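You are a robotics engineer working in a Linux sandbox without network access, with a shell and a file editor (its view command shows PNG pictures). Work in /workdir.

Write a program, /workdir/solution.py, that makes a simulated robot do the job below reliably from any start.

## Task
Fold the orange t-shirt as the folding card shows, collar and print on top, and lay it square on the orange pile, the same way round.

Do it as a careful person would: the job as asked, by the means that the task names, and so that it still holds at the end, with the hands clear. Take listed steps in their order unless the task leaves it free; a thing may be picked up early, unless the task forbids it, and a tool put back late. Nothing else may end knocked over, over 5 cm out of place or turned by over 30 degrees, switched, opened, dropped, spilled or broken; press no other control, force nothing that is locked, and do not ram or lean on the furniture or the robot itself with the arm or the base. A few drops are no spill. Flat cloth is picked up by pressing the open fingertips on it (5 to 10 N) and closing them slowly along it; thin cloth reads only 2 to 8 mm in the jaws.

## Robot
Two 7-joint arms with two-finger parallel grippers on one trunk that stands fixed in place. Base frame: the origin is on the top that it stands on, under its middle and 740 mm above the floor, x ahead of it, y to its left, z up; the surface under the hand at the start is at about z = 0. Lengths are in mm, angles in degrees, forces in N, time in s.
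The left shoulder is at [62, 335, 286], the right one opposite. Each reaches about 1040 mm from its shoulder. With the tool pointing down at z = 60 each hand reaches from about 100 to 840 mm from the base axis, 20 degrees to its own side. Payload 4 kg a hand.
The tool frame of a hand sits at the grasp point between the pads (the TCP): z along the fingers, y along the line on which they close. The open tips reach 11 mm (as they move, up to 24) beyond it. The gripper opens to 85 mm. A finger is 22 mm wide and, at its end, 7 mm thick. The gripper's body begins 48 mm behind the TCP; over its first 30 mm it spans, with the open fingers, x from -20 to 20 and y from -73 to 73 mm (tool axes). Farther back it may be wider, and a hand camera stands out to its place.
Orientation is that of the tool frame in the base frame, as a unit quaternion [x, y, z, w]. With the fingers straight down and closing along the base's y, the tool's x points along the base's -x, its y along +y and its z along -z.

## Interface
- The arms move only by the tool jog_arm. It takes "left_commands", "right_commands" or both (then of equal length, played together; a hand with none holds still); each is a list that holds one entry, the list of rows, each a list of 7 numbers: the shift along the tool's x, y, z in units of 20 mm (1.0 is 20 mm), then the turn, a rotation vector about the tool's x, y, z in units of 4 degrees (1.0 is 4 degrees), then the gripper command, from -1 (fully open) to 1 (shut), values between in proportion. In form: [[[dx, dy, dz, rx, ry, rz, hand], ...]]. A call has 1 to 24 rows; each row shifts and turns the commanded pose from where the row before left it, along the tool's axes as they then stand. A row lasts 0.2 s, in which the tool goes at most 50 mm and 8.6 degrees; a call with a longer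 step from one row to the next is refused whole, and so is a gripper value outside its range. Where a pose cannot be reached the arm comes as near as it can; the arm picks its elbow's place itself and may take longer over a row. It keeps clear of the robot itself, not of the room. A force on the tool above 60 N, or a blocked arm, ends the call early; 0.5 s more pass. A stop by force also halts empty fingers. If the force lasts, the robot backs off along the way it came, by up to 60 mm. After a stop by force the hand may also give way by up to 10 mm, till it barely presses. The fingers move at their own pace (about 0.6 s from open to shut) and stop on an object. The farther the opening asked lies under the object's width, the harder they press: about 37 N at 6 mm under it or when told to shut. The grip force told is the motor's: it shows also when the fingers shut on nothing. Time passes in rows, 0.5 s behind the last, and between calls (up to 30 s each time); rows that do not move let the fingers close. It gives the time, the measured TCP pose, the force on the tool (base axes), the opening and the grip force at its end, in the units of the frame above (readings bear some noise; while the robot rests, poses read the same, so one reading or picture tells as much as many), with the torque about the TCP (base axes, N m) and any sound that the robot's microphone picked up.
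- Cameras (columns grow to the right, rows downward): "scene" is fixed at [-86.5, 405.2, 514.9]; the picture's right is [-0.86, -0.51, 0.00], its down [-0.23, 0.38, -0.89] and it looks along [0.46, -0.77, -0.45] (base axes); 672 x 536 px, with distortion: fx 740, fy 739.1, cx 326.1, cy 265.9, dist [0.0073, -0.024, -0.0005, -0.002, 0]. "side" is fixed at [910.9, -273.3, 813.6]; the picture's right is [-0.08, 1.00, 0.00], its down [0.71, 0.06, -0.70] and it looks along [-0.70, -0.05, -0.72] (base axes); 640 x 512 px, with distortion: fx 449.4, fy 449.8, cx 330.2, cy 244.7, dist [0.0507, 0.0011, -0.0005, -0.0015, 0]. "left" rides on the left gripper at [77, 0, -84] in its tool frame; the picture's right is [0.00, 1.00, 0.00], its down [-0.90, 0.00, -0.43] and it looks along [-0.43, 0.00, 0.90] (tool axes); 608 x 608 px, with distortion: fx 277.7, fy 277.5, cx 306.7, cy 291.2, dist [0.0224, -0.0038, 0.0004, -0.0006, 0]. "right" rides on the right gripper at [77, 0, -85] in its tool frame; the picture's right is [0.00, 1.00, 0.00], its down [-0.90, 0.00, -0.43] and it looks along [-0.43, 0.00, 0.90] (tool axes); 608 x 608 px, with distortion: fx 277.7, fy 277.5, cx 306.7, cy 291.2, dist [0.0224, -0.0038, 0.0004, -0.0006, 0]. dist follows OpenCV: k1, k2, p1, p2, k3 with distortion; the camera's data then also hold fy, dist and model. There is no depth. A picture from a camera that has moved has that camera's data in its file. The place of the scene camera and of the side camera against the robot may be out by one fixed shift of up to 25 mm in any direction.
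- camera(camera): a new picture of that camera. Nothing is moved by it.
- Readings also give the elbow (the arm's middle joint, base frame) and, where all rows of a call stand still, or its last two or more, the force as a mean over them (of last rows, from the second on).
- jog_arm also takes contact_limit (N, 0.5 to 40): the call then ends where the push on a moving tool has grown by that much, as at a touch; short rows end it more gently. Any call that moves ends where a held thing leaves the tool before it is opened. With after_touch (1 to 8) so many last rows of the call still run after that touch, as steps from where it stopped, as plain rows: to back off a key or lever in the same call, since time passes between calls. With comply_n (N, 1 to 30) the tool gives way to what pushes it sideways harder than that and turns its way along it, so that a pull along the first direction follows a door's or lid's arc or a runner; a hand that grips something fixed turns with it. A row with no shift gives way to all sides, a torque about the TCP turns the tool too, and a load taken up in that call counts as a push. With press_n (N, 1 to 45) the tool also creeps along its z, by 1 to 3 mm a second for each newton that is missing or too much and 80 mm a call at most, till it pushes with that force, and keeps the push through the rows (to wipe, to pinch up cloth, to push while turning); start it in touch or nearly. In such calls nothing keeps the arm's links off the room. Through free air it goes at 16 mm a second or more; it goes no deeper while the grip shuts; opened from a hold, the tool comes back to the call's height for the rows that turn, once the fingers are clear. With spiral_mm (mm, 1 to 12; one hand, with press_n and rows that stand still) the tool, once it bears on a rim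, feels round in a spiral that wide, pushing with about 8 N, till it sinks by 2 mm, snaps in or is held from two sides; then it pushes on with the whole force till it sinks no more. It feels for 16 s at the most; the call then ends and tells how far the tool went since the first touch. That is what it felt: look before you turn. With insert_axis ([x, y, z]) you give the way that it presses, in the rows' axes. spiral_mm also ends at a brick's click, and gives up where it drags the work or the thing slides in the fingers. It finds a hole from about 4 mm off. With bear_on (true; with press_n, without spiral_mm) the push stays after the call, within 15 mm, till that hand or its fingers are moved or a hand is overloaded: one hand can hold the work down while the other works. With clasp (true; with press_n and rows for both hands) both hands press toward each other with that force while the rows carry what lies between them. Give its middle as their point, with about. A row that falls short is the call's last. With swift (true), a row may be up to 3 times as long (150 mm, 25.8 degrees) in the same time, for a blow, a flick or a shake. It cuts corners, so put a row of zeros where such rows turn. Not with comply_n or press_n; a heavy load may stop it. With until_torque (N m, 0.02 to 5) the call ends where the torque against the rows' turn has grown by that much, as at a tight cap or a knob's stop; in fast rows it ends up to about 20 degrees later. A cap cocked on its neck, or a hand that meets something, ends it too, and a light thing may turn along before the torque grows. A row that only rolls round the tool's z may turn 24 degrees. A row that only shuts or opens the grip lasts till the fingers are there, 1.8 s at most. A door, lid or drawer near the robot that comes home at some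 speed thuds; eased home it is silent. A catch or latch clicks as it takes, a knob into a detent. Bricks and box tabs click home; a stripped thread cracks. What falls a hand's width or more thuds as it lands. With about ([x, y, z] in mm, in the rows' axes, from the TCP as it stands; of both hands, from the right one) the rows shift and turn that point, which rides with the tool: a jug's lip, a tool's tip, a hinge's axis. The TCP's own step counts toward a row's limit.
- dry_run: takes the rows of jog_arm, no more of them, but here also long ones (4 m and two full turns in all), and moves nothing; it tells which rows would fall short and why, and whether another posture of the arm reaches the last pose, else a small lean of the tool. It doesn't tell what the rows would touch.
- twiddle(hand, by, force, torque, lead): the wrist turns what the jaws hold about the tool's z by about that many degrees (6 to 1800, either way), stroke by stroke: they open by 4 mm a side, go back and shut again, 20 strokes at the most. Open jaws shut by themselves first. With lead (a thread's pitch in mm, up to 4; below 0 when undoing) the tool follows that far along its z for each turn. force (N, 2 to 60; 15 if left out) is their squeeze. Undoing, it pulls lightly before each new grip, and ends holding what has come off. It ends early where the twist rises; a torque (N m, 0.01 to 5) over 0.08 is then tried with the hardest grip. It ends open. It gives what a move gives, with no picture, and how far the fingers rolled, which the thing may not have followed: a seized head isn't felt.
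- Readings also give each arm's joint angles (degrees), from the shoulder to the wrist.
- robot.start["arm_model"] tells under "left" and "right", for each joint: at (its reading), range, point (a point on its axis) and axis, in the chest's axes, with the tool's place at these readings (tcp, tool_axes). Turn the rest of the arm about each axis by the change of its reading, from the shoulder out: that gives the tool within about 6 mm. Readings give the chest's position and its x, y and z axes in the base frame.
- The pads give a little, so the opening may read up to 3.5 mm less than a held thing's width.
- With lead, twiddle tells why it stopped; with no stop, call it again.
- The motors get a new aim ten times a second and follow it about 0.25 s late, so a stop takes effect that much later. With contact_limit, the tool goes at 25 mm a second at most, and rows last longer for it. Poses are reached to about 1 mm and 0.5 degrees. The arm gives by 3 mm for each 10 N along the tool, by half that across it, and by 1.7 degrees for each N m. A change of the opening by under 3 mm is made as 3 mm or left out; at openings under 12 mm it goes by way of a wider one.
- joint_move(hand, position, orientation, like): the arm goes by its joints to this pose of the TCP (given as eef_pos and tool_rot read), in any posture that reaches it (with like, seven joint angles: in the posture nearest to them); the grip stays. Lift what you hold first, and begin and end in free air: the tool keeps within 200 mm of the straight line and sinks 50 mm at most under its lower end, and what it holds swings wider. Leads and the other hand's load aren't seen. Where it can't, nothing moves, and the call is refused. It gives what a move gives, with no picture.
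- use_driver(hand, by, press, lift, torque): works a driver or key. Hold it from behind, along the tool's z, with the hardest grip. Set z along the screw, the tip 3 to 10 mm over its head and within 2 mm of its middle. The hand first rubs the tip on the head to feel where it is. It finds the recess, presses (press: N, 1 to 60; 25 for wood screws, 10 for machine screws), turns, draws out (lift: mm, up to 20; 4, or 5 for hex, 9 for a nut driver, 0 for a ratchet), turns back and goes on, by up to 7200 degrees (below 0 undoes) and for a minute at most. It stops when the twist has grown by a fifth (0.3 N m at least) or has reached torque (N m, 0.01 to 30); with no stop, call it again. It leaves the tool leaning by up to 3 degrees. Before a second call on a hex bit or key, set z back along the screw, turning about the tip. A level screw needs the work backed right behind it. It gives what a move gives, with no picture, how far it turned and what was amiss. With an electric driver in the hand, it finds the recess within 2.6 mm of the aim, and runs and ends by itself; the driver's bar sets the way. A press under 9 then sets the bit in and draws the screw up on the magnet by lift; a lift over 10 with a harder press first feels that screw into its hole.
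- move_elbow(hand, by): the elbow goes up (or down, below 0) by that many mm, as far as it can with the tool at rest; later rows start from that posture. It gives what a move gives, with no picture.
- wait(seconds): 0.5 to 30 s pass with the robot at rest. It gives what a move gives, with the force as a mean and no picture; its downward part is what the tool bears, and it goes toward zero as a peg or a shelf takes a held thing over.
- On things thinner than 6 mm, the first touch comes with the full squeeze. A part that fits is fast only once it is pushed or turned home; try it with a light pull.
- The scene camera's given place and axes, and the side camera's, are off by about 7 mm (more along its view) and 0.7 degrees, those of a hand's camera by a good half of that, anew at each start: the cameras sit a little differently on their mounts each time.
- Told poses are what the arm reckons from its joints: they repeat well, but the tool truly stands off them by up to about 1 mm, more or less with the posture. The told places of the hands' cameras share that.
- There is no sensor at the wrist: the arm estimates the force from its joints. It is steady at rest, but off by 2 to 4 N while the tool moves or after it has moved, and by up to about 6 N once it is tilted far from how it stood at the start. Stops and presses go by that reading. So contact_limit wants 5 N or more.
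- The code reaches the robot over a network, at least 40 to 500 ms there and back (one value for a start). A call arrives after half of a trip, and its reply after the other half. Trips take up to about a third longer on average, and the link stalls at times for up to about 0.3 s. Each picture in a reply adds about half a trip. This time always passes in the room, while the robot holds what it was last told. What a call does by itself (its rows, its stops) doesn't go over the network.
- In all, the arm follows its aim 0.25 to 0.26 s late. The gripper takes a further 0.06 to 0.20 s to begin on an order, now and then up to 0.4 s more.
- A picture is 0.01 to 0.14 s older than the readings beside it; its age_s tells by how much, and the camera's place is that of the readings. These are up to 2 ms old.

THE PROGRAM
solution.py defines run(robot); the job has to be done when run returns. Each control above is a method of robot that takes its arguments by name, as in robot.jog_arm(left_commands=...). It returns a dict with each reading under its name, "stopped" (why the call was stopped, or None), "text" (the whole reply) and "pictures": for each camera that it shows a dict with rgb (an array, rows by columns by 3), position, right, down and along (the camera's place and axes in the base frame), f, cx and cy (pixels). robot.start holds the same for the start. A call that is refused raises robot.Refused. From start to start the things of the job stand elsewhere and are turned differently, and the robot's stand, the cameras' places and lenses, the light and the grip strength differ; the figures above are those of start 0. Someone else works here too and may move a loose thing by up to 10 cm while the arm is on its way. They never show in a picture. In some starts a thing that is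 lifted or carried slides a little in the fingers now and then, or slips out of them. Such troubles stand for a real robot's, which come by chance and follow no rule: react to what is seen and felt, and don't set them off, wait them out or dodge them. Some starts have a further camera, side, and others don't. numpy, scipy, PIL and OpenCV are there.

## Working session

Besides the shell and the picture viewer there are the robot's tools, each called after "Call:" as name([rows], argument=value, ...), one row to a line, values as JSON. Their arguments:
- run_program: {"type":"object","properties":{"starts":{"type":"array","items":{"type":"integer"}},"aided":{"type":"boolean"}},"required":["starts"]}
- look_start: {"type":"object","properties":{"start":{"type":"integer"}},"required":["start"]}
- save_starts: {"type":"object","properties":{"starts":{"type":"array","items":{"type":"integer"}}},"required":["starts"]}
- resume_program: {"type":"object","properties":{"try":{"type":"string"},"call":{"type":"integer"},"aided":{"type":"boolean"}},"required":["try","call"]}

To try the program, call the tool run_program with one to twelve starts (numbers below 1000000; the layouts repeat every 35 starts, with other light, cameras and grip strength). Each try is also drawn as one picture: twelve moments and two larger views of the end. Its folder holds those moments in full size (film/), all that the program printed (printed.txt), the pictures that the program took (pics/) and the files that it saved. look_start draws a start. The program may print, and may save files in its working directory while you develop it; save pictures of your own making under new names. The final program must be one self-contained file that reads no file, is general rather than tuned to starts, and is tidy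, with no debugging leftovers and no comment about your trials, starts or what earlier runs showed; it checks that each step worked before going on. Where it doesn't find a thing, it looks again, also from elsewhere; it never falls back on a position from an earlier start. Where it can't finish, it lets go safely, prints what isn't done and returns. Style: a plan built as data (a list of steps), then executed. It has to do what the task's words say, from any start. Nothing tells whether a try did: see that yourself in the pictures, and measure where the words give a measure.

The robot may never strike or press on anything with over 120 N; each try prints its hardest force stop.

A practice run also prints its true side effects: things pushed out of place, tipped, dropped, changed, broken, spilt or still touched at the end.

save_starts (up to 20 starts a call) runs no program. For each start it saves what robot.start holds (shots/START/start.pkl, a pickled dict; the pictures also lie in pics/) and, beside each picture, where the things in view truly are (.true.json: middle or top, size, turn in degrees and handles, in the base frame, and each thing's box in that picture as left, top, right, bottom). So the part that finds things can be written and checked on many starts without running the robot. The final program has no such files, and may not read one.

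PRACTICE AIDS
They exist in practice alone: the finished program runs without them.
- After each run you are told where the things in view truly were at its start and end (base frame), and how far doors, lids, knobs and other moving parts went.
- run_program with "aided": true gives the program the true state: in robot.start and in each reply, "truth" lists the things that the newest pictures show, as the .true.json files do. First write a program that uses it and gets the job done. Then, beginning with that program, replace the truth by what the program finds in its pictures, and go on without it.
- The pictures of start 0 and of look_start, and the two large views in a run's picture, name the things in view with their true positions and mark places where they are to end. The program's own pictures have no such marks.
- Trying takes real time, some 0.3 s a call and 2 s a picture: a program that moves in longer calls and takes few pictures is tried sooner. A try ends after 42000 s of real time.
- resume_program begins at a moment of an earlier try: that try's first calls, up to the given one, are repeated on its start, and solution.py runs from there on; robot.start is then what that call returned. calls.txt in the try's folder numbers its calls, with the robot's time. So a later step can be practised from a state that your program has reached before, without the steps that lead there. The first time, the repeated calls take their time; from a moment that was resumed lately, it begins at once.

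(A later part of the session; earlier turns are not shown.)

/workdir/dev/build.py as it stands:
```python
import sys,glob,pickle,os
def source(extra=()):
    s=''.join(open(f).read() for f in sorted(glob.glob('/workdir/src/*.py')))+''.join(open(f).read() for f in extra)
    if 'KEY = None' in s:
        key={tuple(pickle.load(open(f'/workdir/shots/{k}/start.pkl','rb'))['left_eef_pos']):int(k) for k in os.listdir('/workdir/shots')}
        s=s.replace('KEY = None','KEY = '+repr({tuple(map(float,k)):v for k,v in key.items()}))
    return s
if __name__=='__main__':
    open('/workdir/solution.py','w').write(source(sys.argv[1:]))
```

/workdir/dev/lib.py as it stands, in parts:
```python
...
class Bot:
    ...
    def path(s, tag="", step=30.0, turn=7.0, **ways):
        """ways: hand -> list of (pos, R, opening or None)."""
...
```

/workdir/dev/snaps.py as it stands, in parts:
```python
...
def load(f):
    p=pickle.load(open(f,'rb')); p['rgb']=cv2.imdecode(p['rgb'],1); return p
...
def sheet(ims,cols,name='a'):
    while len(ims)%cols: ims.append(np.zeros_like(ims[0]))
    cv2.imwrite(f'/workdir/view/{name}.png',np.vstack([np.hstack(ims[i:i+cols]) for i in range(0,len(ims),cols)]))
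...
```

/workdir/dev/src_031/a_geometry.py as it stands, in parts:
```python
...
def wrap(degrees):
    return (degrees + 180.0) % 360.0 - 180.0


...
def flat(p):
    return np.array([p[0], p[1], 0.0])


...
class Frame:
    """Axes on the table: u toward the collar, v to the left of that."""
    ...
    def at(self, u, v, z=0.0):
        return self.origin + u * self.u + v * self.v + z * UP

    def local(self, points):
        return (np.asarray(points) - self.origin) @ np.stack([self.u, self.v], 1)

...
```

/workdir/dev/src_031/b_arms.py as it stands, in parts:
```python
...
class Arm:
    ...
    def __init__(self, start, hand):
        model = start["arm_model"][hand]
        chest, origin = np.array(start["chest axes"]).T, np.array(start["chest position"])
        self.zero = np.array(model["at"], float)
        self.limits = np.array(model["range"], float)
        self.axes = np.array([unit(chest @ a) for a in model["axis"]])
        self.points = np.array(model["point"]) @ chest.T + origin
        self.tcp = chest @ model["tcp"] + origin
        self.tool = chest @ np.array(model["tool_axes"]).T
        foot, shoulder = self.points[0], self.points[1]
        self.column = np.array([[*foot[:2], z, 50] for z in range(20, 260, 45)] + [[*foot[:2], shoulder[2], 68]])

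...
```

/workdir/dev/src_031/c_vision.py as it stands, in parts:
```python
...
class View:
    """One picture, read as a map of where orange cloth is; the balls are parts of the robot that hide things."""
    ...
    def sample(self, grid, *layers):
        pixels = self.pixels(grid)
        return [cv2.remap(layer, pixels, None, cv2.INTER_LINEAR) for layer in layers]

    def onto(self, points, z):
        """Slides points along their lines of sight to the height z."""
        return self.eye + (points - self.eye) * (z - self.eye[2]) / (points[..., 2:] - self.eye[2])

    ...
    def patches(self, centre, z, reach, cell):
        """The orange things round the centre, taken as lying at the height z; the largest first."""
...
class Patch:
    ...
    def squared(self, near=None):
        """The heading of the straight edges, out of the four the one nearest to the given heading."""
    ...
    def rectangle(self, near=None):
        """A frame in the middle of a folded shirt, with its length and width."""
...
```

```bash
cd /workdir; cat src/e_*; cat dev/fin.py
```

```text
# ---------------------------------------------------------------- strokes

HOVER = 115.0
SIDE_BITE, HEM_BITE, SHOULDER_BITE = 26.0, 30.0, 68.0  # how far inside an edge it is pinched
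SHOULDER_INSET = 25.0  # of the pinches from the folded shirt's sides
SIDE_ROLL, HEM_ROLL = 3.0, 52.0  # allowances for the cloth that goes round a fold
LANDING, SINKING, LAID_HEIGHT = 6.0, 12.0, 11.0  # fold set down before the pile's end; slack given; release over the pile
LAY_SHIFT = np.array([-2.0, 3.0])  # (u, v) of the release against the pile's own shoulders
FLAT_SWEEP = ((4, 0), (22, 0), (44, 0), (50, 18))
ARCHED_SWEEP = ((4, 13), (25, 17), (45, 11), (55, 5))  # clear of the laid shirt, which the lightest touch drags along
PITCHES = (0, 10, -10, 20, -20, 30, -30)
CAMERA_PLACE = np.array([77.0, 0.0, -84.5])
CLEAR_SIGHT = np.array([-0.122, 0.0, 0.993])  # middle of what a hand's camera sees past the fingers


@dataclass
class Pile:
    frame: Frame
    size: np.ndarray
    top: float
    print_place: np.ndarray = None  # (u, v) of the print on top
    print_area: float = None

    def outline(self, z):
        return np.array([self.frame.at(*(self.size / 2 * corner), z) for corner in ((1, 1), (1, -1), (-1, -1), (-1, 1))])

    def balls(self):
        return np.array([[*self.frame.at(*(self.size / 2 * place), self.top / 2), 48]
                         for place in itertools.product(np.linspace(-0.8, 0.8, 5), repeat=2)])


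@dataclass
class Pinch:
    """The inner finger stays on the point; the outer one starts on the table beyond the edge and closes on it."""
    point: np.ndarray
    out: np.ndarray
    gap: float
    rolls: tuple = (2, 2)
    filled: float = 3.0

    def axes(self, flip, pitch, roll):
        return turn(np.cross(UP, self.out), roll) @ turn(self.out, pitch) @ upright(flip * self.out)

    def phases(self, flip, pitch):
        def pose(share, z):
            roll, gap = np.interp(share, [0, 1], self.rolls), np.interp(share, [0, 1], [self.gap, self.filled])
            return tips_at(self.point + self.out * gap / 2 * np.cos(np.radians(roll)) + z * UP, self.axes(flip, pitch, roll), gap)
        rows = max(4, round((self.gap - self.filled) / 9))
        closing = [pose(k / rows, 1) for k in range(rows + 1)]
        return {"down": [pose(0, z) for z in (HOVER, 70, 25, 1)], "close": closing[:-1] + [replace(closing[-1], gap=0.0)]}


def arch(start, end, count, rise):
    """Points of a pointed arch, with the share of the way: cloth led along it is never pulled taut."""
    for angle in np.linspace(0, np.pi, count + 1)[1:]:
        x, z = np.cos(angle), np.sin(angle)
        norm = (abs(x) ** 1.5 + z ** 1.5) ** (2 / 3)
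        yield angle / np.pi, start + (end - start) * (1 - x / norm) / 2 + UP * rise * z / norm


def let_go(last, onward, gap, path):
    """Eases the grip at rest, opens, and tips the curled edge over with the trailing finger; the path is (way, rise)."""
    dip = max(0.0, gap / 2 * last.R[2, 1] * np.sign(last.R[:, 1] @ onward))
    end = path[-1][0]
    return [last, replace(last, gap=gap - 10)] + [Pose(last.p + way * onward + (rise + dip) * UP, last.R, gap)
                                                  for way, rise in (*path, (end, 35), (end - 5, 70), (end - 20, HOVER - 5))]


def from_aside(stroke, before, after):
    """The stroke begun and ended farther from the other hand, which leaves the arms room to come and go."""
    for phase, k, way in (("down", 0, before), ("off", -1, after)):
        if phase in stroke.phases:
            run = stroke.phases[phase] = list(stroke.phases[phase])
            run[k] = replace(run[k], p=run[k].p + way)
    return stroke


def fold_strokes(pinch, target, rows, height):
    """Pinches an edge, leads it over to the target and lets it go there at this height."""
    strokes = []
    for flip, pitch in itertools.product((1, -1), PITCHES):
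        rise = 0.425 * np.linalg.norm(target - pinch.point)
        over = [tips_at(point, pinch.axes(flip, pitch, pinch.rolls[1] * (1 - share)), 0.0)
                for share, point in arch(pinch.point + 2 * UP, target + height * UP, rows, rise)]
        phases = {**pinch.phases(flip, pitch), "over": over, "off": let_go(over[-1], -pinch.out, 19 + pinch.filled, FLAT_SWEEP)}
        strokes.append(Stroke((pitch / 14) ** 2, phases))
    return strokes


def tilted(frame, flip, pitch, lean):
    """The tool's axes closing along the frame's u, with the wrist swung to its left (pitch) and ahead (lean)."""
    return turn(frame.v, lean) @ turn(frame.u, -pitch) @ upright(-flip * frame.u)


def lay_stroke(pile, length, v, tilt):
    """Stands a shirt that hangs by its shoulders on the pile's near end and lays it down toward the collar.

    Tilted jaws hold the cloth a little off their tips; the terms in pitch and lean allow for that, in mm a degree.
    """
    (flip, pitch, lean, last_lean, late), frame, side = tilt, pile.frame, np.sign(v)
    hang = length - SHOULDER_BITE + 0.15 * side * pitch
    v += LAY_SHIFT[1] + 2 * side - 12 * np.sin(np.radians(pitch))
    fold = 0.17 * max(lean - side * pitch, 0) - length / 2
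    foot, end = fold + late - LANDING, fold + hang + LAY_SHIFT[0] + 0.15 * last_lean
    low, standing = pile.top + LAID_HEIGHT, pile.top + hang - SINKING - 0.25 * max(lean, side * pitch, 0)
    quarter = list(arch(frame.at(2 * foot - end, v, low), frame.at(end, v, low), 14, standing - low))[7:]
    upper = [tips_at(frame.at(foot, v, standing + rise), tilted(frame, flip, pitch, lean), 0.0) for rise in (40, 15, 0)]
    lower = [tips_at(point, tilted(frame, flip, pitch, np.interp(share, [0.5, 0.93], [lean, last_lean])), 0.0)
             for share, point in quarter]
    phases = {"poise": upper[:1], "lay": upper[1:] + lower, "off": let_go(lower[-1], frame.u, 28.0, ARCHED_SWEEP)}
    cost = ((pitch / 30) ** 2 + ((lean - 5) / 50) ** 2 + (late / 15) ** 2
            + ((last_lean + 10) / (35 if last_lean > -10 else 15)) ** 2)
    return from_aside(Stroke(cost, phases, tilt), None, 35 * side * frame.v)


def carry_strokes(packet, length, pile, v, layings):
    """Pinches one shoulder of the folded shirt, lifts it over its fold, and comes in over the pile's collar."""
    hang, strokes = length - SHOULDER_BITE, []
    foot = Frame(packet.at(-length / 2, 0), pile.frame.yaw + wrap(packet.yaw + 180 - pile.frame.yaw))
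    via, goal = (Frame(pile.frame.at(u, 0), pile.frame.yaw) for u in (60, -length / 2))
    pinch, high = Pinch(foot.at(-hang, v), -foot.u, SHOULDER_BITE + 10, (5, 8), 10.0), pile.top + hang + 30
    for laying, first in itertools.product(layings, (0, 10, -10)):
        flip, pitch, lean = laying.tilt[:3]
        rising = list(arch(pinch.point + 2 * UP, foot.at(hang, v), 14, hang))[:7] + [(0.5, foot.at(0, v, high))]
        lift = [tips_at(point, pinch.axes(flip, first, pinch.rolls[1] * (1 - 2 * share)), 0.0) for share, point in rising]
        across = []
        for share in np.linspace(0, 1, 8)[1:-1]:
            frame, now = foot.toward(via, share).toward(via.toward(goal, share), share), first + share * (pitch - first)
            point = frame.at(0, v - 12 * np.sin(np.radians(now - first)), high - 0.25 * share * max(lean, 0))
            across.append(tips_at(point, tilted(frame, flip, now, share * lean), 0.0))
        phases = {**pinch.phases(flip, first), "lift": lift, "across": across, **laying.phases}
        strokes.append(from_aside(Stroke(laying.cost + (first / 14) ** 2, phases, laying.tilt), 35 * np.sign(v) * foot.v, 0))
    return strokes


def slide_strokes(point, frame, moved, z):
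    """Presses the open fingertips on cloth and takes it from one frame to another."""
    strokes, (u, v) = [], frame.local(point)
    for closing in (0, 90, 180, 270):
        def pose(share, height):
            now = frame.toward(moved, share)
            return tips_at(now.at(u, v, height), upright(heading(now.yaw + closing)), 80.0)
        phases = {"down": [pose(0, height) for height in (z + HOVER, z + 70, z + 28, z + 5)],
                  "along": [pose(share, z + 5) for share in np.linspace(0, 1, 12)],
                  "off": [pose(1, height) for height in (z + 28, z + 70, z + HOVER)]}
        strokes.append(Stroke(0.0 if closing % 180 else 0.7, phases))
    return strokes


def pile_strokes(pile, v, gap, runs):
    """Leads the fingertips side by side over the shirt on the pile; the runs give each phase as (u, height) pairs."""
    strokes, frame = [], pile.frame
    for flip, lean in itertools.product((1, -1), range(-45, 46, 15)):
        R = turn(frame.v, lean) @ upright(flip * frame.v)
        phases = {phase: [tips_at(frame.at(u, v, pile.top + height), R, gap) for u, height in run]
                  for phase, run in runs.items()}
        strokes.append(Stroke((lean / 20) ** 2, phases))
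    return strokes


def brush_strokes(pile):
    """Dips over the cloth toward the collar, which tips a standing collar back into its place."""
    return pile_strokes(pile, 0, 50.0, {"down": [(20, 130), (20, 80), (20, 42)],
                                        "off": [(55, 33), (85, 25), (85, 60), (85, 130)]})


def pat_strokes(pile, u, v):
    return pile_strokes(pile, v, 85.0, {"down": [(u, 130), (u, 80), (u, 40)], "touch": [(u, 6)], "off": [(u, 60), (u, 130)]})


def look_strokes(frame, half_size, z, swings=None, pan=0.0, nearest=380.0):
    """Holds the camera over the frame's origin, high enough to see this far along and across it; then pans aside."""
    strokes, target = [], frame.at(0, 0, z)
    for swing, aside, shift in itertools.product(swings or range(0, 360, 45), (0, 70, 140), {pan, -pan}):
        upward = heading(frame.yaw + swing)
        tall, wide = (np.abs([way @ frame.u, way @ frame.v]) @ half_size for way in (upward, np.cross(UP, upward)))
        eye = target + UP * max(nearest, 2.1 * tall, 1.15 * wide) + aside * unit(flat(np.array([150, -200, 0]) - target))
        sight = unit(target - eye)
        across = unit(np.cross(sight, upward))
        R = np.stack([np.cross(across, sight), across, sight], 1) @ turn([0, 1, 0], np.degrees(np.arcsin(-CLEAR_SIGHT[0])))
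        place = eye - R @ CAMERA_PLACE
        phases = {"look": [Pose(place, R, 85.0)], "pan": [Pose(place + shift * flat(across), R, 85.0)]}
        strokes.append(Stroke((aside / 60) ** 2 + (eye[2] - z - nearest) / 100, phases))
    return strokes


def rest_strokes(arm):
    """Keeps a hand up near its own shoulder, out of the way."""
    shoulder, side = arm.points[1], np.sign(arm.points[1, 1])
    return [Stroke(0.0, {"rest": [Pose(flat(shoulder) + [170, side * 50, 350], upright(heading(closing)), 85.0)]})
            for closing in (0, 90, 180, 270)]
"""usage: fin.py run cols : overhead views of the last picture of each try, kept in view/"""
import sys,json; sys.path.insert(0,'/workdir/dev')
from layouts import *
from snaps import *
import build; exec(build.source())
ims=[]
for d in runs(sys.argv[1]):
    s=int(d.split('start')[1]); f=sorted(glob.glob(d+'/pics/*_right.png'))[-1]; p=json.load(open(f[:-3]+'json')); p['rgb']=cv2.imread(f)[...,::-1]
    v=View(p,np.zeros((0,4))); c,yaw=layout(s)['pile'] or {31:(np.array([277,-407,0.]),-9.),26:(np.array([157,-519,0.]),19.)}[s%35]; P=Frame(c,yaw)
    u,w=np.meshgrid(np.arange(170,-170,-.9),np.arange(150,-150,-.9),indexing='ij'); im=v.sample(P.at(u[...,None],w[...,None],78),np.ascontiguousarray(p['rgb'][...,::-1]))[0]
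    im=(255*(im/255.)**0.8).astype(np.uint8); h,w=im.shape[:2]; cv2.rectangle(im,(int(w/2-94.5/.9),int(h/2-114.5/.9)),(int(w/2+94.5/.9),int(h/2+114.5/.9)),(255,255,0),1)
    cv2.putText(im,f'{s}',(5,20),0,0.6,(0,200,0),2); ims.append(im)
    q=v.patches(c,78,200,1.25)[0]; r=P.local(q.rim); print(s,'outline',np.ptp(r,axis=0).round(),'skew %.1f'%q.print_skew(P))
sheet(ims,int(sys.argv[2]),'fin'+sys.argv[1])
```

View /workdir/view/fin033.png

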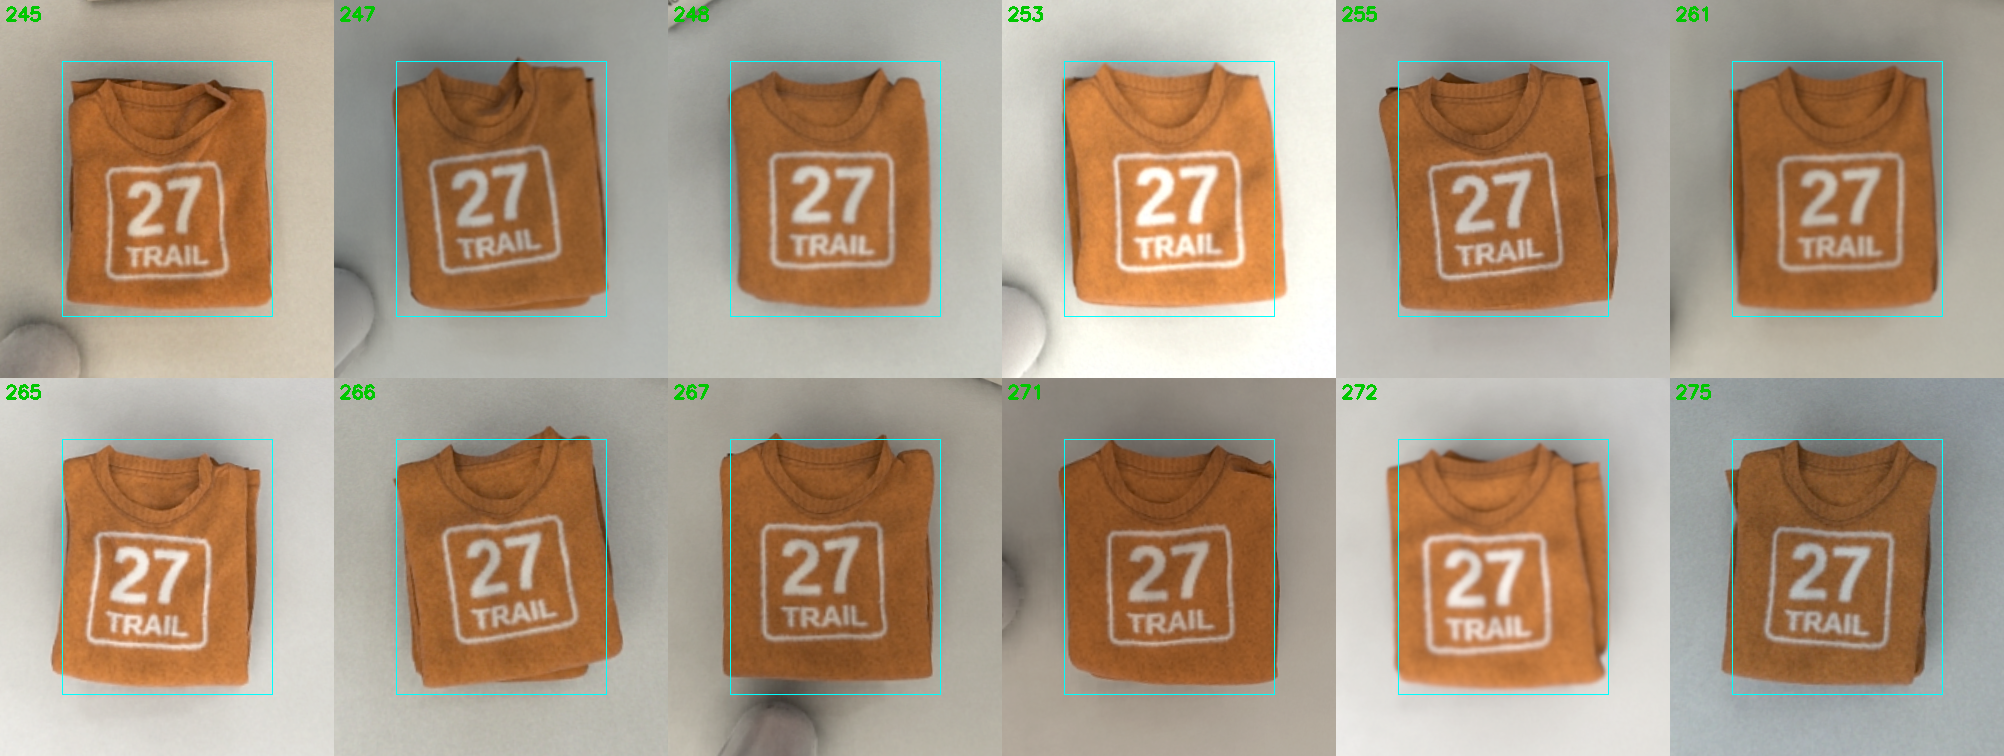

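```bash
cd /workdir; ls runs/033_start255 runs/033_start255/pics runs/033_start255/film; cat runs/033_start255/calls.txt | tail -60; cat dev/res.py dev/reg.py dev/dbg.py dev/snaps.py
```

```text
runs/033_start255:
calls.txt
film
film.png
pics
printed.txt
solution.py

runs/033_start255/film:
00_0s.png
01_31s.png
02_51s.png
03_69s.png
04_80s.png
05_101s.png
06_116s.png
07_142s.png
08_160s.png
09_214s.png
10_241s.png
11_281s.png

runs/033_start255/pics:
000_left.json
000_left.png
000_right.json
000_right.png
000_scene.json
000_scene.png
000_side.json
000_side.png
004_right.json
004_right.png
006_right.json
006_right.png
008_right.json
008_right.png
011_right.json
011_right.png
013_right.json
013_right.png
016_right.json
016_right.png
018_right.json
018_right.png
021_right.json
021_right.png
027_left.json
027_left.png
028_right.json
028_right.png
041_right.json
041_right.png
044_right.json
044_right.png
048_right.json
048_right.png
056_right.json
056_right.png
062_left.json
062_left.png
063_right.json
063_right.png
074_right.json
074_right.png
076_right.json
076_right.png
081_left.json
081_left.png
082_right.json
082_right.png
092_right.json
092_right.png
094_right.json
094_right.png
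098_right.json
098_right.png
104_right.json
104_right.png
106_right.json
106_right.png
108_right.json
108_right.png
113_left.json
113_left.png
114_right.json
114_right.png
121_left.json
121_left.png
122_right.json
122_right.png
154_right.json
154_right.png
68 156.0 s jog_arm
69 160.3 s joint_move
70 163.4 s joint_move
71 164.2 s jog_arm
72 164.2 s camera
73 166.3 s joint_move
74 166.4 s camera
75 183.5 s joint_move
76 183.6 s dry_run
77 183.6 s camera
78 185.1 s jog_arm
79 190.5 s jog_arm
80 191.6 s jog_arm
81 193.4 s joint_move
82 193.5 s camera
83 197.1 s joint_move
84 197.1 s camera
85 200.7 s joint_move
86 200.8 s camera
87 213.8 s joint_move
88 221.0 s joint_move
89 221.1 s dry_run
90 221.1 s camera
91 221.3 s camera
92 223.6 s jog_arm
93 226.4 s jog_arm
94 228.8 s jog_arm
95 233.3 s jog_arm
96 235.0 s jog_arm
97 235.0 s camera
98 235.2 s camera
99 237.7 s jog_arm
100 241.2 s jog_arm
101 245.5 s joint_move
102 250.2 s joint_move
103 250.3 s dry_run
104 251.6 s jog_arm
105 253.3 s jog_arm
106 255.3 s joint_move
107 255.4 s dry_run
108 256.8 s jog_arm
109 258.7 s jog_arm
110 260.2 s jog_arm
111 261.5 s joint_move
112 261.6 s dry_run
113 262.9 s jog_arm
114 264.8 s jog_arm
115 266.2 s jog_arm
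116 267.3 s joint_move
117 267.4 s dry_run
118 268.8 s jog_arm
119 270.6 s jog_arm
120 272.1 s jog_arm
121 274.0 s joint_move
122 274.0 s dry_run
123 275.4 s jog_arm
124 277.2 s jog_arm
125 278.8 s jog_arm
126 280.9 s joint_move
127 281.0 s camera
import sys,re,ast; sys.path.insert(0,'/workdir/dev')
from layouts import *
from snaps import *
import build; exec(build.source()); np.set_printoptions(suppress=True,legacy='1.25')
# usage: run tags...
for d in runs(sys.argv[1]):
    s=int(d.split('start')[1].split('_')[0]); L=layout(s); log=open(d+'/log.txt').read()
    T_={m[1]:ast.literal_eval(m[2]) for m in re.finditer(r"TRUTH (.*?) (\{.*\})",log)}
    P=Frame(*pile_of(d,s)); r=lambda x:str(np.round(x).astype(int).tolist()).replace(' ','')
    tl=re.findall(r"\((-?1, -?\d+, -?\d+, -?\d+, \d+)\)",log)[-2:]; pk=re.findall(r"EST measure_packet .*?\) ([\d.]+) ([\d.]+)",log)
    c=[float(x) for x in re.findall(r"CONTRA ([\d.]+) shirt",log)]; cp=re.findall(r"CONTRA ([\d.]+) pile",log)
    print(s,'pk',pk and r(np.array(pk[0],float)),'top',T_.get('measure_packet',{}).get('top_z'),[t.replace(' ','') for t in tl],'contra',max(c,default=0),*cp,*[x for x in re.findall(r"TROUBLE.{0,60}|STOP.{0,60}|SHORT.{0,100}|STACK.*",log) if 'the held' not in x and 'the force on' not in x])
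    tags=[t for t in sys.argv[2:] if t in T_]
    if not tags: continue
    print('    tops',[int(T_[t]['top_z']) for t in tags],'necks',[int(P.local(np.array(T_[t]['neck']))[0]) for t in tags],end=' ')
    t=T_[tags[-1]]; c=P.local(np.array(t['corners'])); c=c[np.lexsort((c[:,1],c[:,0]>0))]
    print('mid',r(P.local(np.array(t['centre']))),'corn',r(c),'hem',r(P.local(np.array(t['own_corners'][:2]))[:,0]),'neck',r(P.local(np.array(t['neck']))))
import re,glob,sys,numpy as np
np.set_printoptions(suppress=True,precision=3,linewidth=160)
R=[]
for run in sys.argv[1:]:
  for d in glob.glob(f'/workdir/runs/{run}_start*'):
    log=open(d+'/log.txt').read(); s=int(d.split('start')[1])
    tl=[eval(t) for t in re.findall(r"\((-?1, -?\d+, -?\d+, -?\d+, \d+)\)",log)[-2:]]; st=re.findall(r"STACK(.*)",log)
    if st: R.append([s%35,*tl[0],*tl[1],*map(float,re.findall(r"-?[\d.]+",st[-1]))])
R=np.array(R); names='1 dlast late lpitch rpitch llean rlean'.split()
X=np.c_[np.ones(len(R)),R[:,4]-R[:,9],R[:,5],R[:,2]-24,R[:,7],R[:,3]-30,R[:,8]]
for n,y in (('skew',R[:,17]),('print u',R[:,15]),('print v',R[:,16]),('outline v',(R[:,14]-R[:,12])/2)):
    b=np.linalg.lstsq(X,y,rcond=None)[0]; sd=np.sqrt(((y-X@b)**2).sum()/(len(y)-len(b))); se=sd*np.sqrt(np.diag(np.linalg.inv(X.T@X)))
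    print(n,'sd %.1f -> %.1f'%(y.std(),sd),*['%s %.2f(%.1f)'%(k,v,v/e) for k,v,e in zip(names,b,se)])
print(R[np.isin(R[:,0],(2,8,26,1,18,3))][:,[0,2,3,4,5,7,8,9,15,16,17]])


import time, pickle, sys
np.set_printoptions(suppress=True, legacy='1.25')
_LOG = open("log.txt", "w", buffering=1)
def note(*a): print(*a, file=_LOG)
_call, _choose, _contra, _withdraw, _attempt = Body.call, Body.choose, View.contradiction, Body.withdraw, Job.attempt
COUNT = [0]; TAG = ["x"]
def _logged_call(s, name, **kw):
    t0 = time.time(); who = [f for f in (sys._getframe(k).f_code.co_name for k in (2, 3, 4))]
    try: r = _call(s, name, **kw)
    except Trouble as e:
        note("REFUSED", name, e); raise
    COUNT[0] += 1; L = s.now
    if name == "camera":
        camera = kw["camera"]; p = L["pictures"][camera]; tag = "still" + who[0][:4] if any("still" in w for w in who) else TAG[0]
        parts = np.vstack([MAST_BALLS] + [part for hand, arm in s.planner.arms.items() for part in (arm.column, np.c_[s.balls(hand), RADII])])
        q = dict(p); q["rgb"] = cv2.imencode(".png", np.asarray(p["rgb"]))[1]; q["balls"] = parts; q["truth"] = L.get("truth"); q["mount"] = s.mounts["right"]; q["pile"] = s.planner.pile and (s.planner.pile.frame.origin, s.planner.pile.frame.yaw, s.planner.pile.size, s.planner.pile.top)
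        q["focus"] = None; q["tool"] = (s.pose(camera).p, s.pose(camera).R) if camera in HANDS else None
        pickle.dump(q, open(f"v{COUNT[0]:03d}_{tag}_{camera}.pkl", "wb")); note(f"[{COUNT[0]}] snap {camera} {tag}")
        s.truth = L.get("truth"); return r
    if name == "dry_run":
        note(f"[{COUNT[0]}] dry", "ok" if "every row" in L["text"] else "SHORT " + L["text"][:300].replace("\n", " / ")); return r
    hs = [kw["hand"]] if "hand" in kw else [h for h in HANDS if h + "_commands" in kw] or HANDS
    note(f"[{COUNT[0]}] {name[:3]} {'<'.join(who)} ({time.time()-t0:.0f}s) t={L['t']:.1f}", f"STOP {r}" if r else "", *[l[:200] for l in L['text'].splitlines() if 'reach' in l or 'clear' in l],
         *[f"| {h[0]} {np.round(s.pose(h).p,1)} F{np.round(L[h+'_force'],1)} o{L[h+'_opening']} g{L[h+'_finger_force']} j{np.round(s.joints(h)).astype(int)}" for h in hs],
         "dq %.0f" % np.abs(s.joints(kw["hand"]) - kw["like"]).max() if "like" in kw else "")
    return r
def _logged_choose(s, alternatives):
    t0 = time.process_time(); c, ch = _choose(s, alternatives)
    if alternatives != [{}]: note("  choose %.1f" % c, ch and [(h, "pitch %d" % np.degrees(np.arcsin(x.poses[0].R[2, 0])), x.tilt, "room %d" % s.planner.room(h, x.balls).min()) for h, x in ch.items()], "%.1fs" % (time.process_time() - t0))
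    return c, ch
def _logged_contra(s, rim):
    c = _contra(s, rim); note("  CONTRA %.3f" % c, "pile" if len(rim) == 4 else "shirt"); return c
def _logged_withdraw(s):
    note("  WITHDRAW"); return _withdraw(s)
_init = Trouble.__init__
def _logged_trouble(s, *a): note("  TROUBLE", *a); _init(s, *a)
def _logged_attempt(job, step, args):
    TAG[0] = step.__name__ + "".join(map(str, args)); note("==", TAG[0]); r = _attempt(job, step, args); tell(job, step.__name__); return r
Trouble.__init__ = _logged_trouble
Body.call, Body.choose, View.contradiction, Body.withdraw, Job.attempt = _logged_call, _logged_choose, _logged_contra, _logged_withdraw, _logged_attempt
def things(truth): return truth["things"] if isinstance(truth, dict) else truth
def tell(job, what):
    tr = getattr(job.body, "truth", None)
    if tr:
        for t in things(tr):
            if "neck" in t: note("  TRUTH", what, {k: v for k, v in t.items() if k not in ("name", "box")})
    note("  EST", what, job.frame and (job.frame.origin.round(1), round(job.frame.yaw, 1)), job.length, job.width, job.sides, job.planner.pile)
def outside(job):
    for cam in ("scene", "side"):
        if cam in job.body.robot.start["pictures"]: job.body.call("camera", camera=cam)
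def top_look(job, tag):
    TAG[0] = tag; pile = job.planner.pile; b = job.body
    st = b.get_ready([{"right": look_strokes(pile.frame, pile.size / 2 + 40, pile.top + 10)}])
    b.perform(st, "look"); b.snap("right"); tell(job, tag); outside(job)

_look = Job.look
def _logged_look(job, *a, **k):
    r = _look(job, *a, **k)
    if TAG[0] == "check_stack":
        pile = job.planner.pile; patch = r[0][1]; rim = pile.frame.local(patch.rim); tell(job, "end")
        if patch.printed: note("  STACK", (-rim.min(0) - pile.size / 2).round(), (rim.max(0) - pile.size / 2).round(), (pile.frame.local(patch.white.mean(0)) - pile.print_place).round(), "%.1f %.2f" % (patch.print_skew(pile.frame), patch.print_area / pile.print_area))
    return r
Job.look = _logged_look
import sys; sys.path.insert(0,'/workdir/dev')
from geo import *
def load(f):
    p=pickle.load(open(f,'rb')); p['rgb']=cv2.imdecode(p['rgb'],1); return p
def runs(run): return sorted(glob.glob(f'/workdir/runs/{run}_start*'),key=lambda d:int(d.split('start')[1].split('_')[0]))
def sheet(ims,cols,name='a'):
    while len(ims)%cols: ims.append(np.zeros_like(ims[0]))
    cv2.imwrite(f'/workdir/view/{name}.png',np.vstack([np.hstack(ims[i:i+cols]) for i in range(0,len(ims),cols)]))
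if __name__=='__main__':
    run,cols=sys.argv[1],int(sys.argv[2]); ims=[]
    for d in runs(run):
        for pat in sys.argv[3:]:
            fs=sorted(glob.glob(f'{d}/v*_{pat}*.pkl'))
            im=load(fs[0])['rgb'][:400,:,::-1].copy() if fs else np.zeros((400,608,3),np.uint8)
            cv2.putText(im,d.split('start')[1]+' '+pat,(5,20),0,0.7,(0,255,0),2); ims.append(im)
    sheet(ims,cols)
def pile_of(d,s):
    from layouts import layout
    for f in sorted(glob.glob(d+'/v*.pkl'))[::-1]:
        t=pickle.load(open(f,'rb'))['truth']; t=t['things'] if isinstance(t,dict) else t
        for x in t or []:
            if x['name'].startswith('folded') and x['centre'][2]>45: return np.array(x['centre'])*[1,1,0],x['yaw']+90
    L=layout(s)['pile']
    if L: return L
    p=pickle.load(open(sorted(glob.glob(d+'/v*.pkl'))[-1],'rb'))['pile']; return p[0],p[1]
```

```bash
cd /workdir; cat > dev/pre.py <<'EOF'
"""usage: pre.py run starts... : packet before the carry, both poise pictures, and the end"""
import sys,json,glob,cv2,numpy as np
rows=[]
for s in sys.argv[2:]:
    d=glob.glob(f'/workdir/runs/{sys.argv[1]}_start{s}')[0]
    fs=sorted(glob.glob(d+'/pics/*_*.png'))
    pick=[fs[-6],fs[-3],fs[-2],fs[-1]]
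    ims=[cv2.imread(f)[:500] for f in pick]
    ims[0]=cv2.resize(ims[0][60:360,124:484],(608,500)); ims[3]=cv2.resize(ims[3][60:360,124:484],(608,500))
    cv2.putText(ims[0],s,(5,25),0,0.8,(0,255,0),2)
    rows.append(cv2.resize(np.hstack(ims),None,fx=.75,fy=.75,interpolation=cv2.INTER_AREA))
cv2.imwrite('/workdir/view/pre.png',np.vstack(rows))
EOF
python3 dev/pre.py 033 255 272 266 261
```

```text
(no output)
```

View /workdir/view/pre.png

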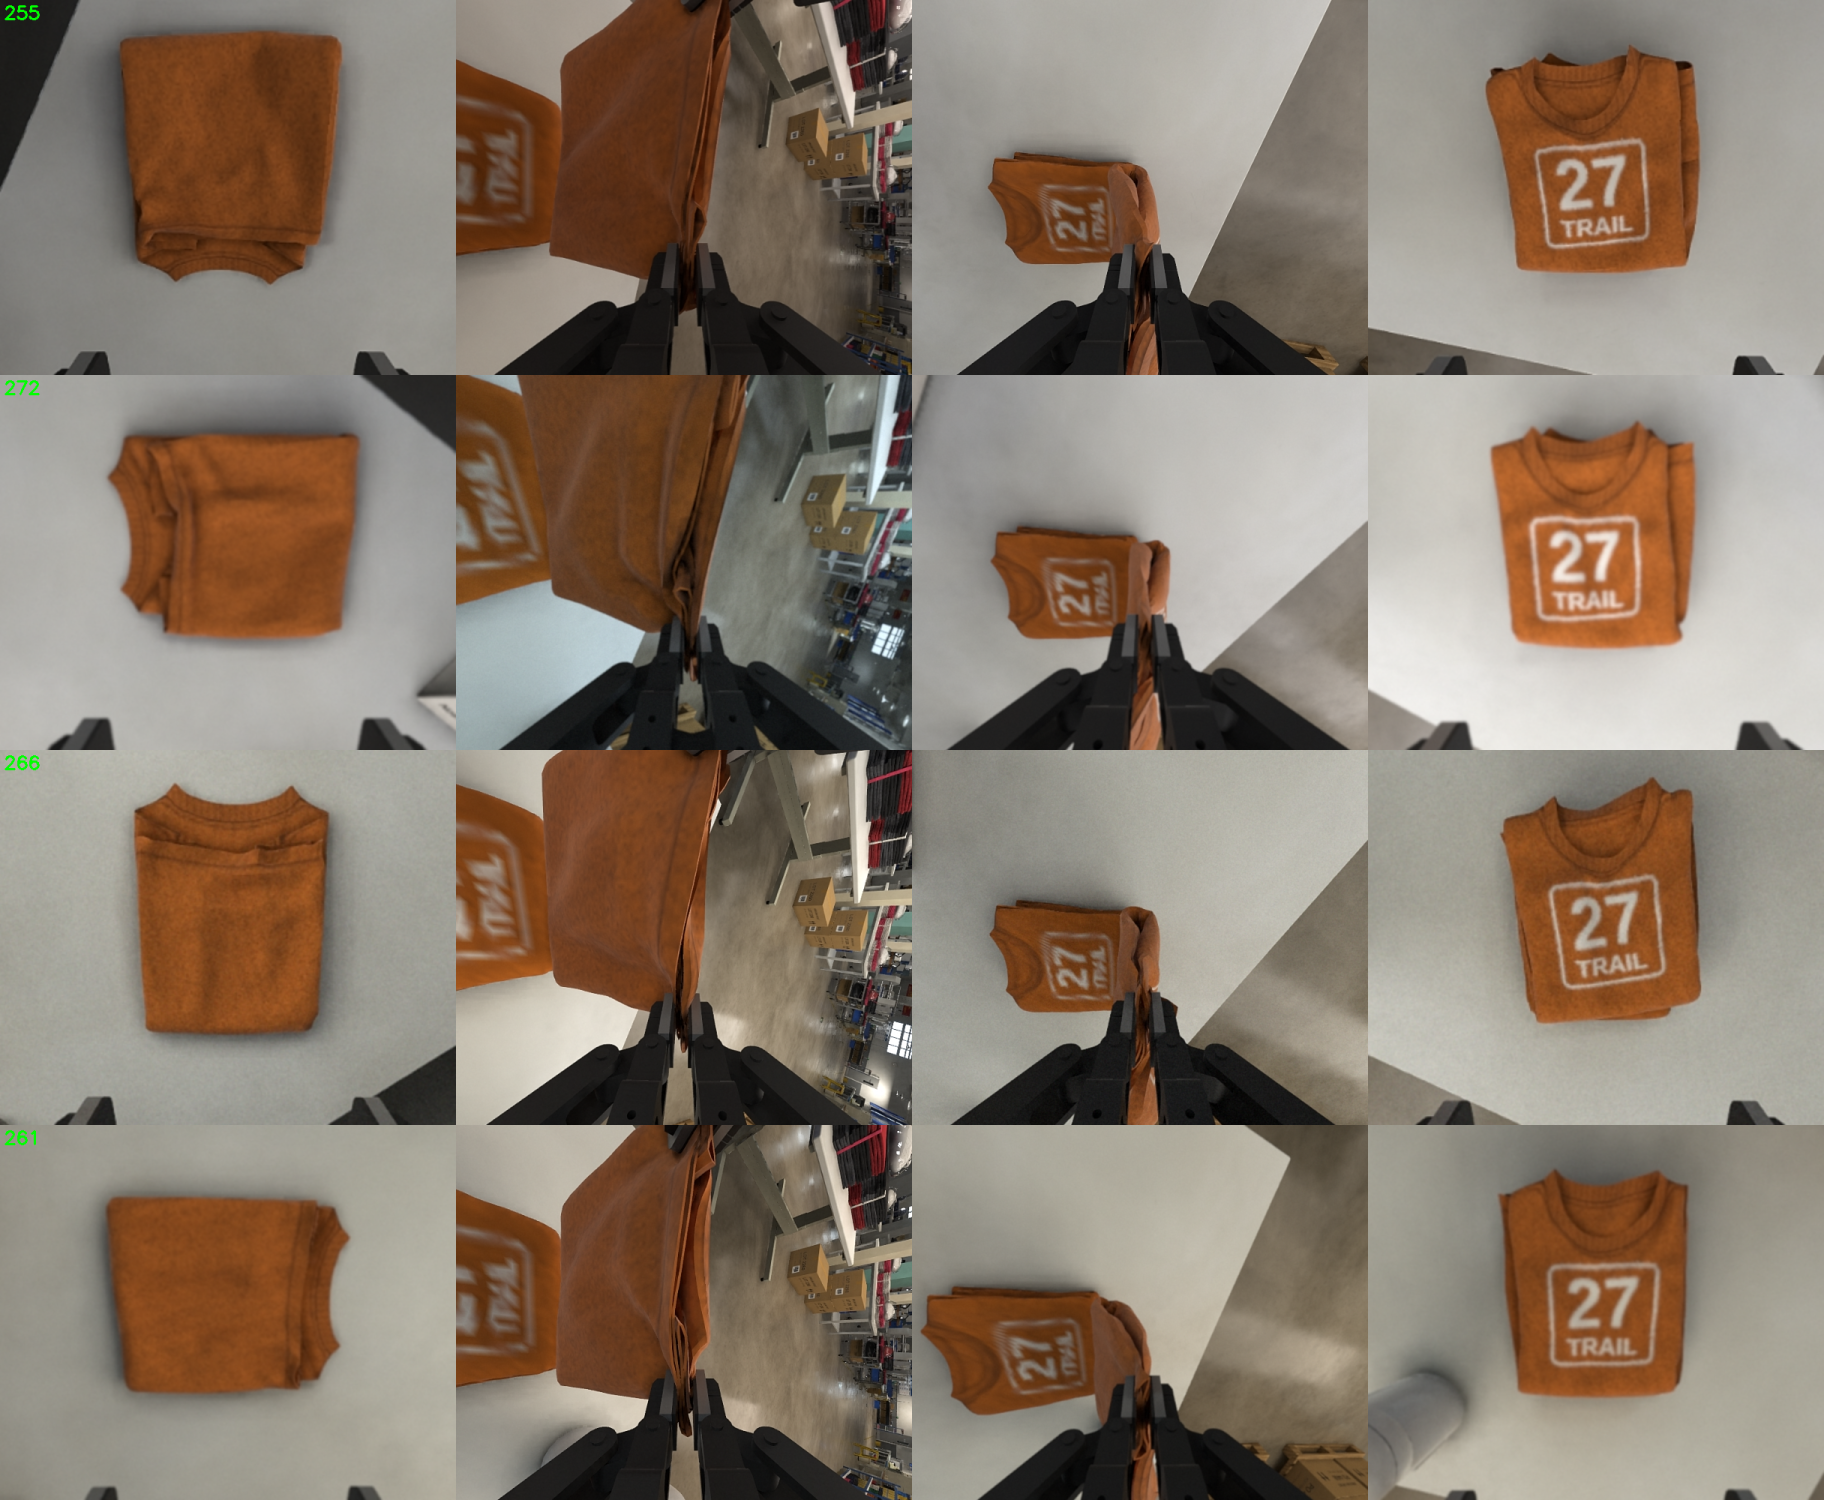

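```bash
cd /workdir; cat > dev/pre2.py <<'EOF'
"""usage: pre2.py run starts... : each overhead look at the folded packet, rectified"""
import sys,json; sys.path.insert(0,'/workdir/dev')
from layouts import *
from snaps import *
import build; exec(build.source())
rows=[]
for s in sys.argv[2:]:
    d=f'/workdir/runs/{sys.argv[1]}_start{s}'; ims=[]
    fs=sorted(glob.glob(d+'/pics/*_right.png'))
    for f in fs[8:]:
        p=json.load(open(f[:-3]+'json')); p['rgb']=cv2.imread(f)[...,::-1]
        if p['position'][2]<350: continue
        v=View(p,np.zeros((0,4))); c=v.onto(np.array(p['position'])+100*(np.array(p['along'])*.95-0.32*np.array(p['down'])),9.)
        q=[x for x in v.patches(flat(c),9.,330,1.25) if not x.printed and x.cut<20 and np.linalg.norm(x.centre-flat(c))<60]
        if not q: continue
        q=q[0]
        if q.area>90000: continue
        F,l,w=q.rectangle(q.squared())
        if w>l: F,l,w=q.rectangle(F.yaw+90)
        r=F.local(q.rim)
        if np.ptp(r[r[:,0]>l/2-8,1])>np.ptp(r[r[:,0]<-l/2+8,1]): F=Frame(F.origin,F.yaw+180)
        k=1.0 if l<300 else 1.9
        u,ww=np.meshgrid(np.arange(140,-140,-.8)*k,np.arange(120,-120,-.8)*k,indexing='ij'); im=v.sample(F.at(u[...,None],ww[...,None],9),np.ascontiguousarray(p['rgb'][...,::-1]))[0]
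        im=(255*(im/255.)**0.7).astype(np.uint8)
        cv2.putText(im,f'{s} {f[-13:-10]} y{wrap(F.yaw):.0f} {F.origin[0]:.0f},{F.origin[1]:.0f} {l:.0f}x{w:.0f}',(3,14),0,0.45,(0,120,0),1); ims.append(im)
    ims=ims[-6:]
    while len(ims)<6: ims.append(np.zeros_like(ims[0]))
    rows+=ims
sheet(rows,6,'pre')
EOF
OMP_NUM_THREADS=1 python3 dev/pre2.py 033 255 272 253 271
```

```text
(no output)
```

View /workdir/view/pre.png

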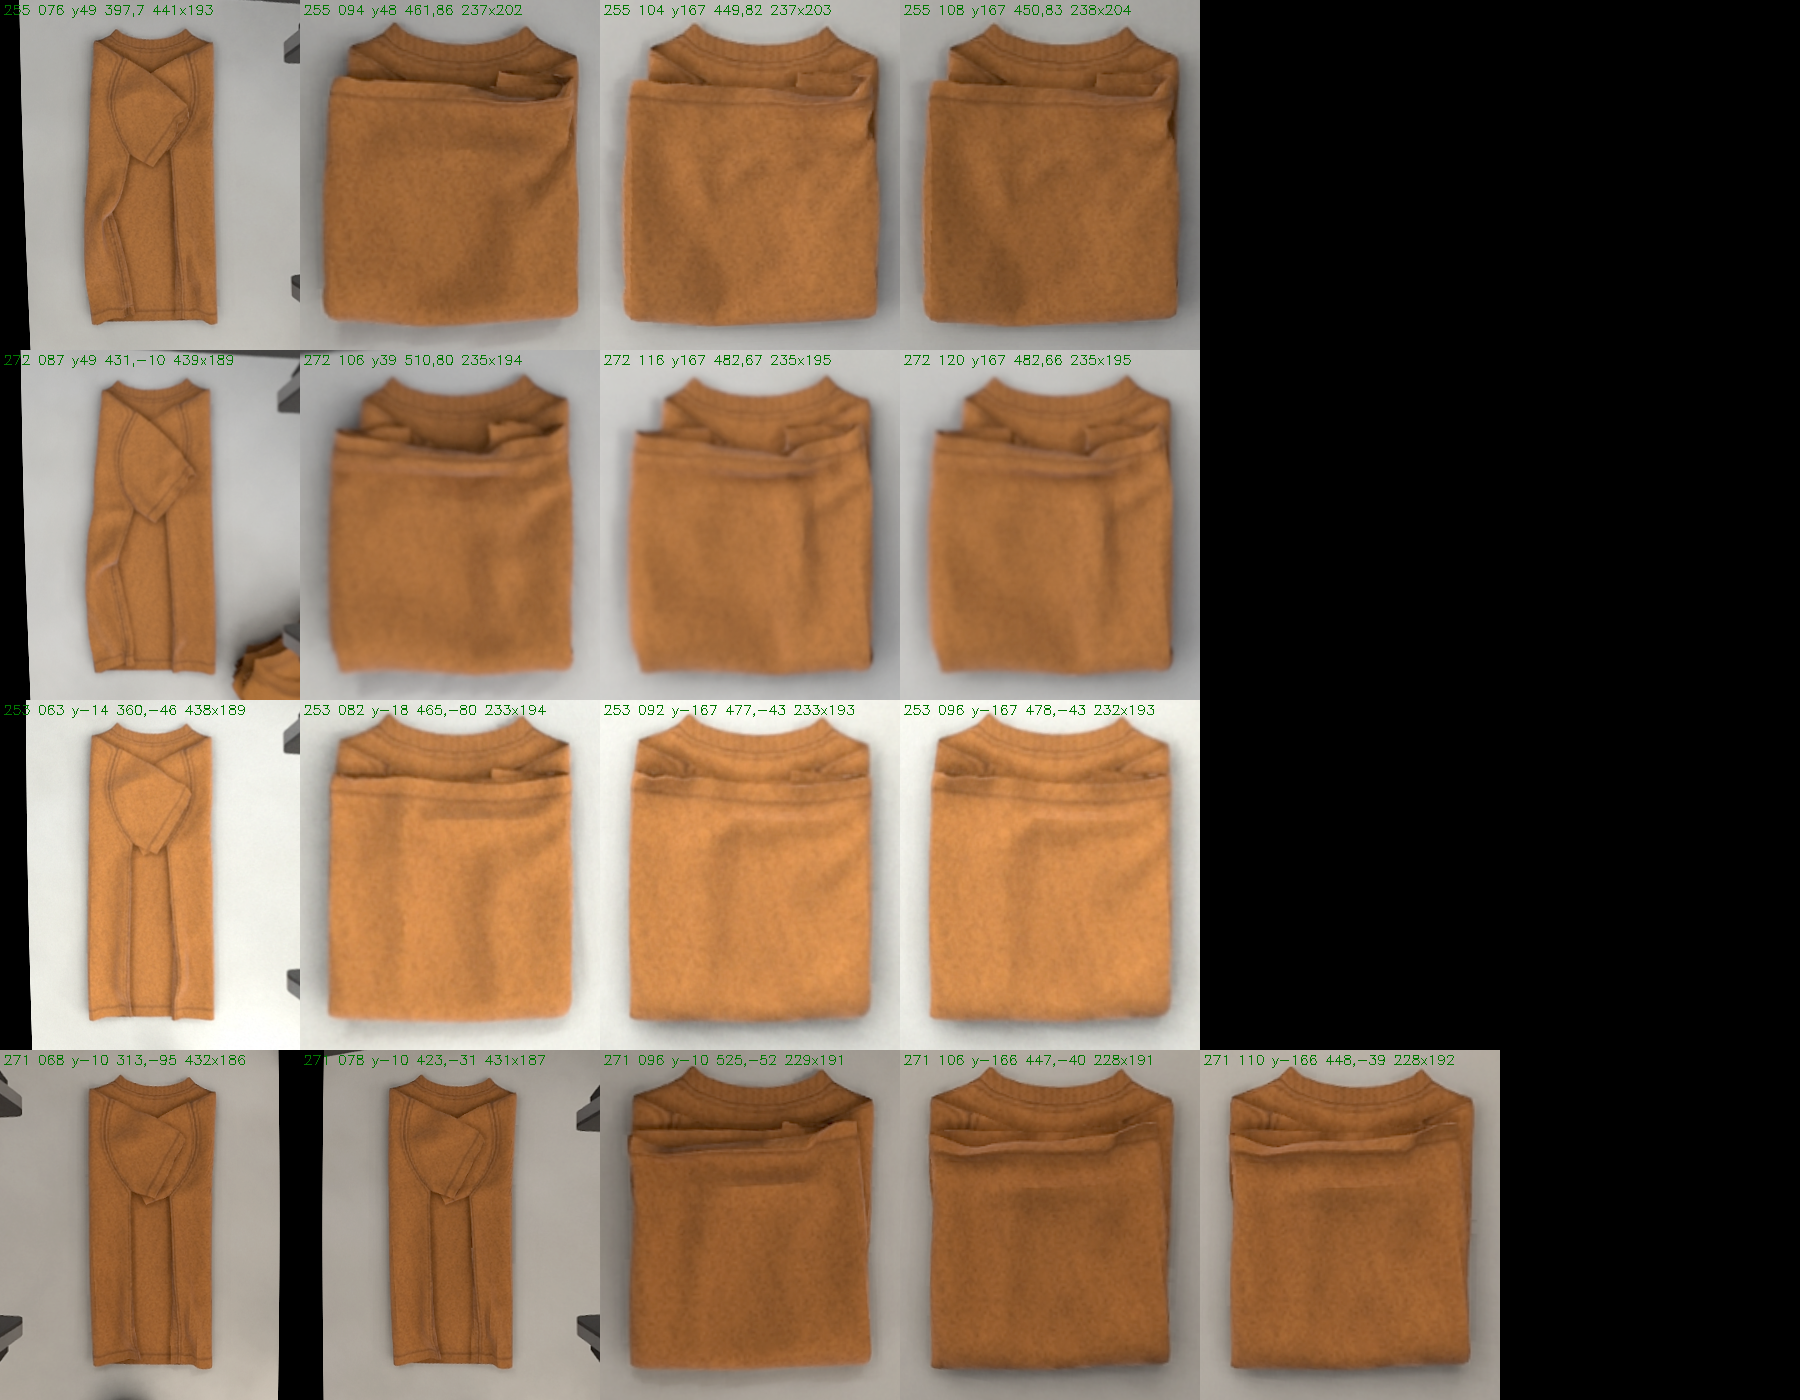

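```bash
cd /workdir; cat > dev/pre3.py <<'EOF'
"""usage: pre3.py run starts... : each overhead look at the shirt before the hem fold, rectified in the base frame"""
import sys,json; sys.path.insert(0,'/workdir/dev')
from layouts import *
from snaps import *
import build; exec(build.source())
rows=[]
for s in sys.argv[2:]:
    d=f'/workdir/runs/{sys.argv[1]}_start{s}'; ims=[]
    fs=sorted(glob.glob(d+'/pics/*_right.png'))
    for f in fs[7:]:
        p=json.load(open(f[:-3]+'json')); p['rgb']=cv2.imread(f)[...,::-1]
        if p['position'][2]<350: continue
        v=View(p,np.zeros((0,4))); c=v.onto(np.array(p['position'])+100*(np.array(p['along'])*.95-0.32*np.array(p['down'])),3.)
        q=[x for x in v.patches(flat(c),3.,430,1.25) if not x.printed and np.linalg.norm(x.centre-flat(c))<100]
        if not q: continue
        q=q[0]
        if q.area<60000: continue
        F=Frame(q.centre,q.squared(45))
        u,ww=np.meshgrid(np.arange(270,-270,-1.3),np.arange(270,-270,-1.3),indexing='ij'); im=v.sample(F.at(u[...,None],ww[...,None],3),np.ascontiguousarray(p['rgb'][...,::-1]))[0]
        im=(255*(im/255.)**0.7).astype(np.uint8)
        cv2.putText(im,f'{s} {f[-13:-10]} y{wrap(F.yaw):.0f} {F.origin[0]:.0f},{F.origin[1]:.0f}',(3,14),0,0.45,(0,120,0),1); ims.append(im)
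    ims=ims[-4:]
    while len(ims)<4: ims.append(np.zeros_like(ims[0]))
    rows+=ims
sheet(rows,4,'pre')
EOF
OMP_NUM_THREADS=1 python3 dev/pre3.py 033 255 272
```

```text
(no output)
```

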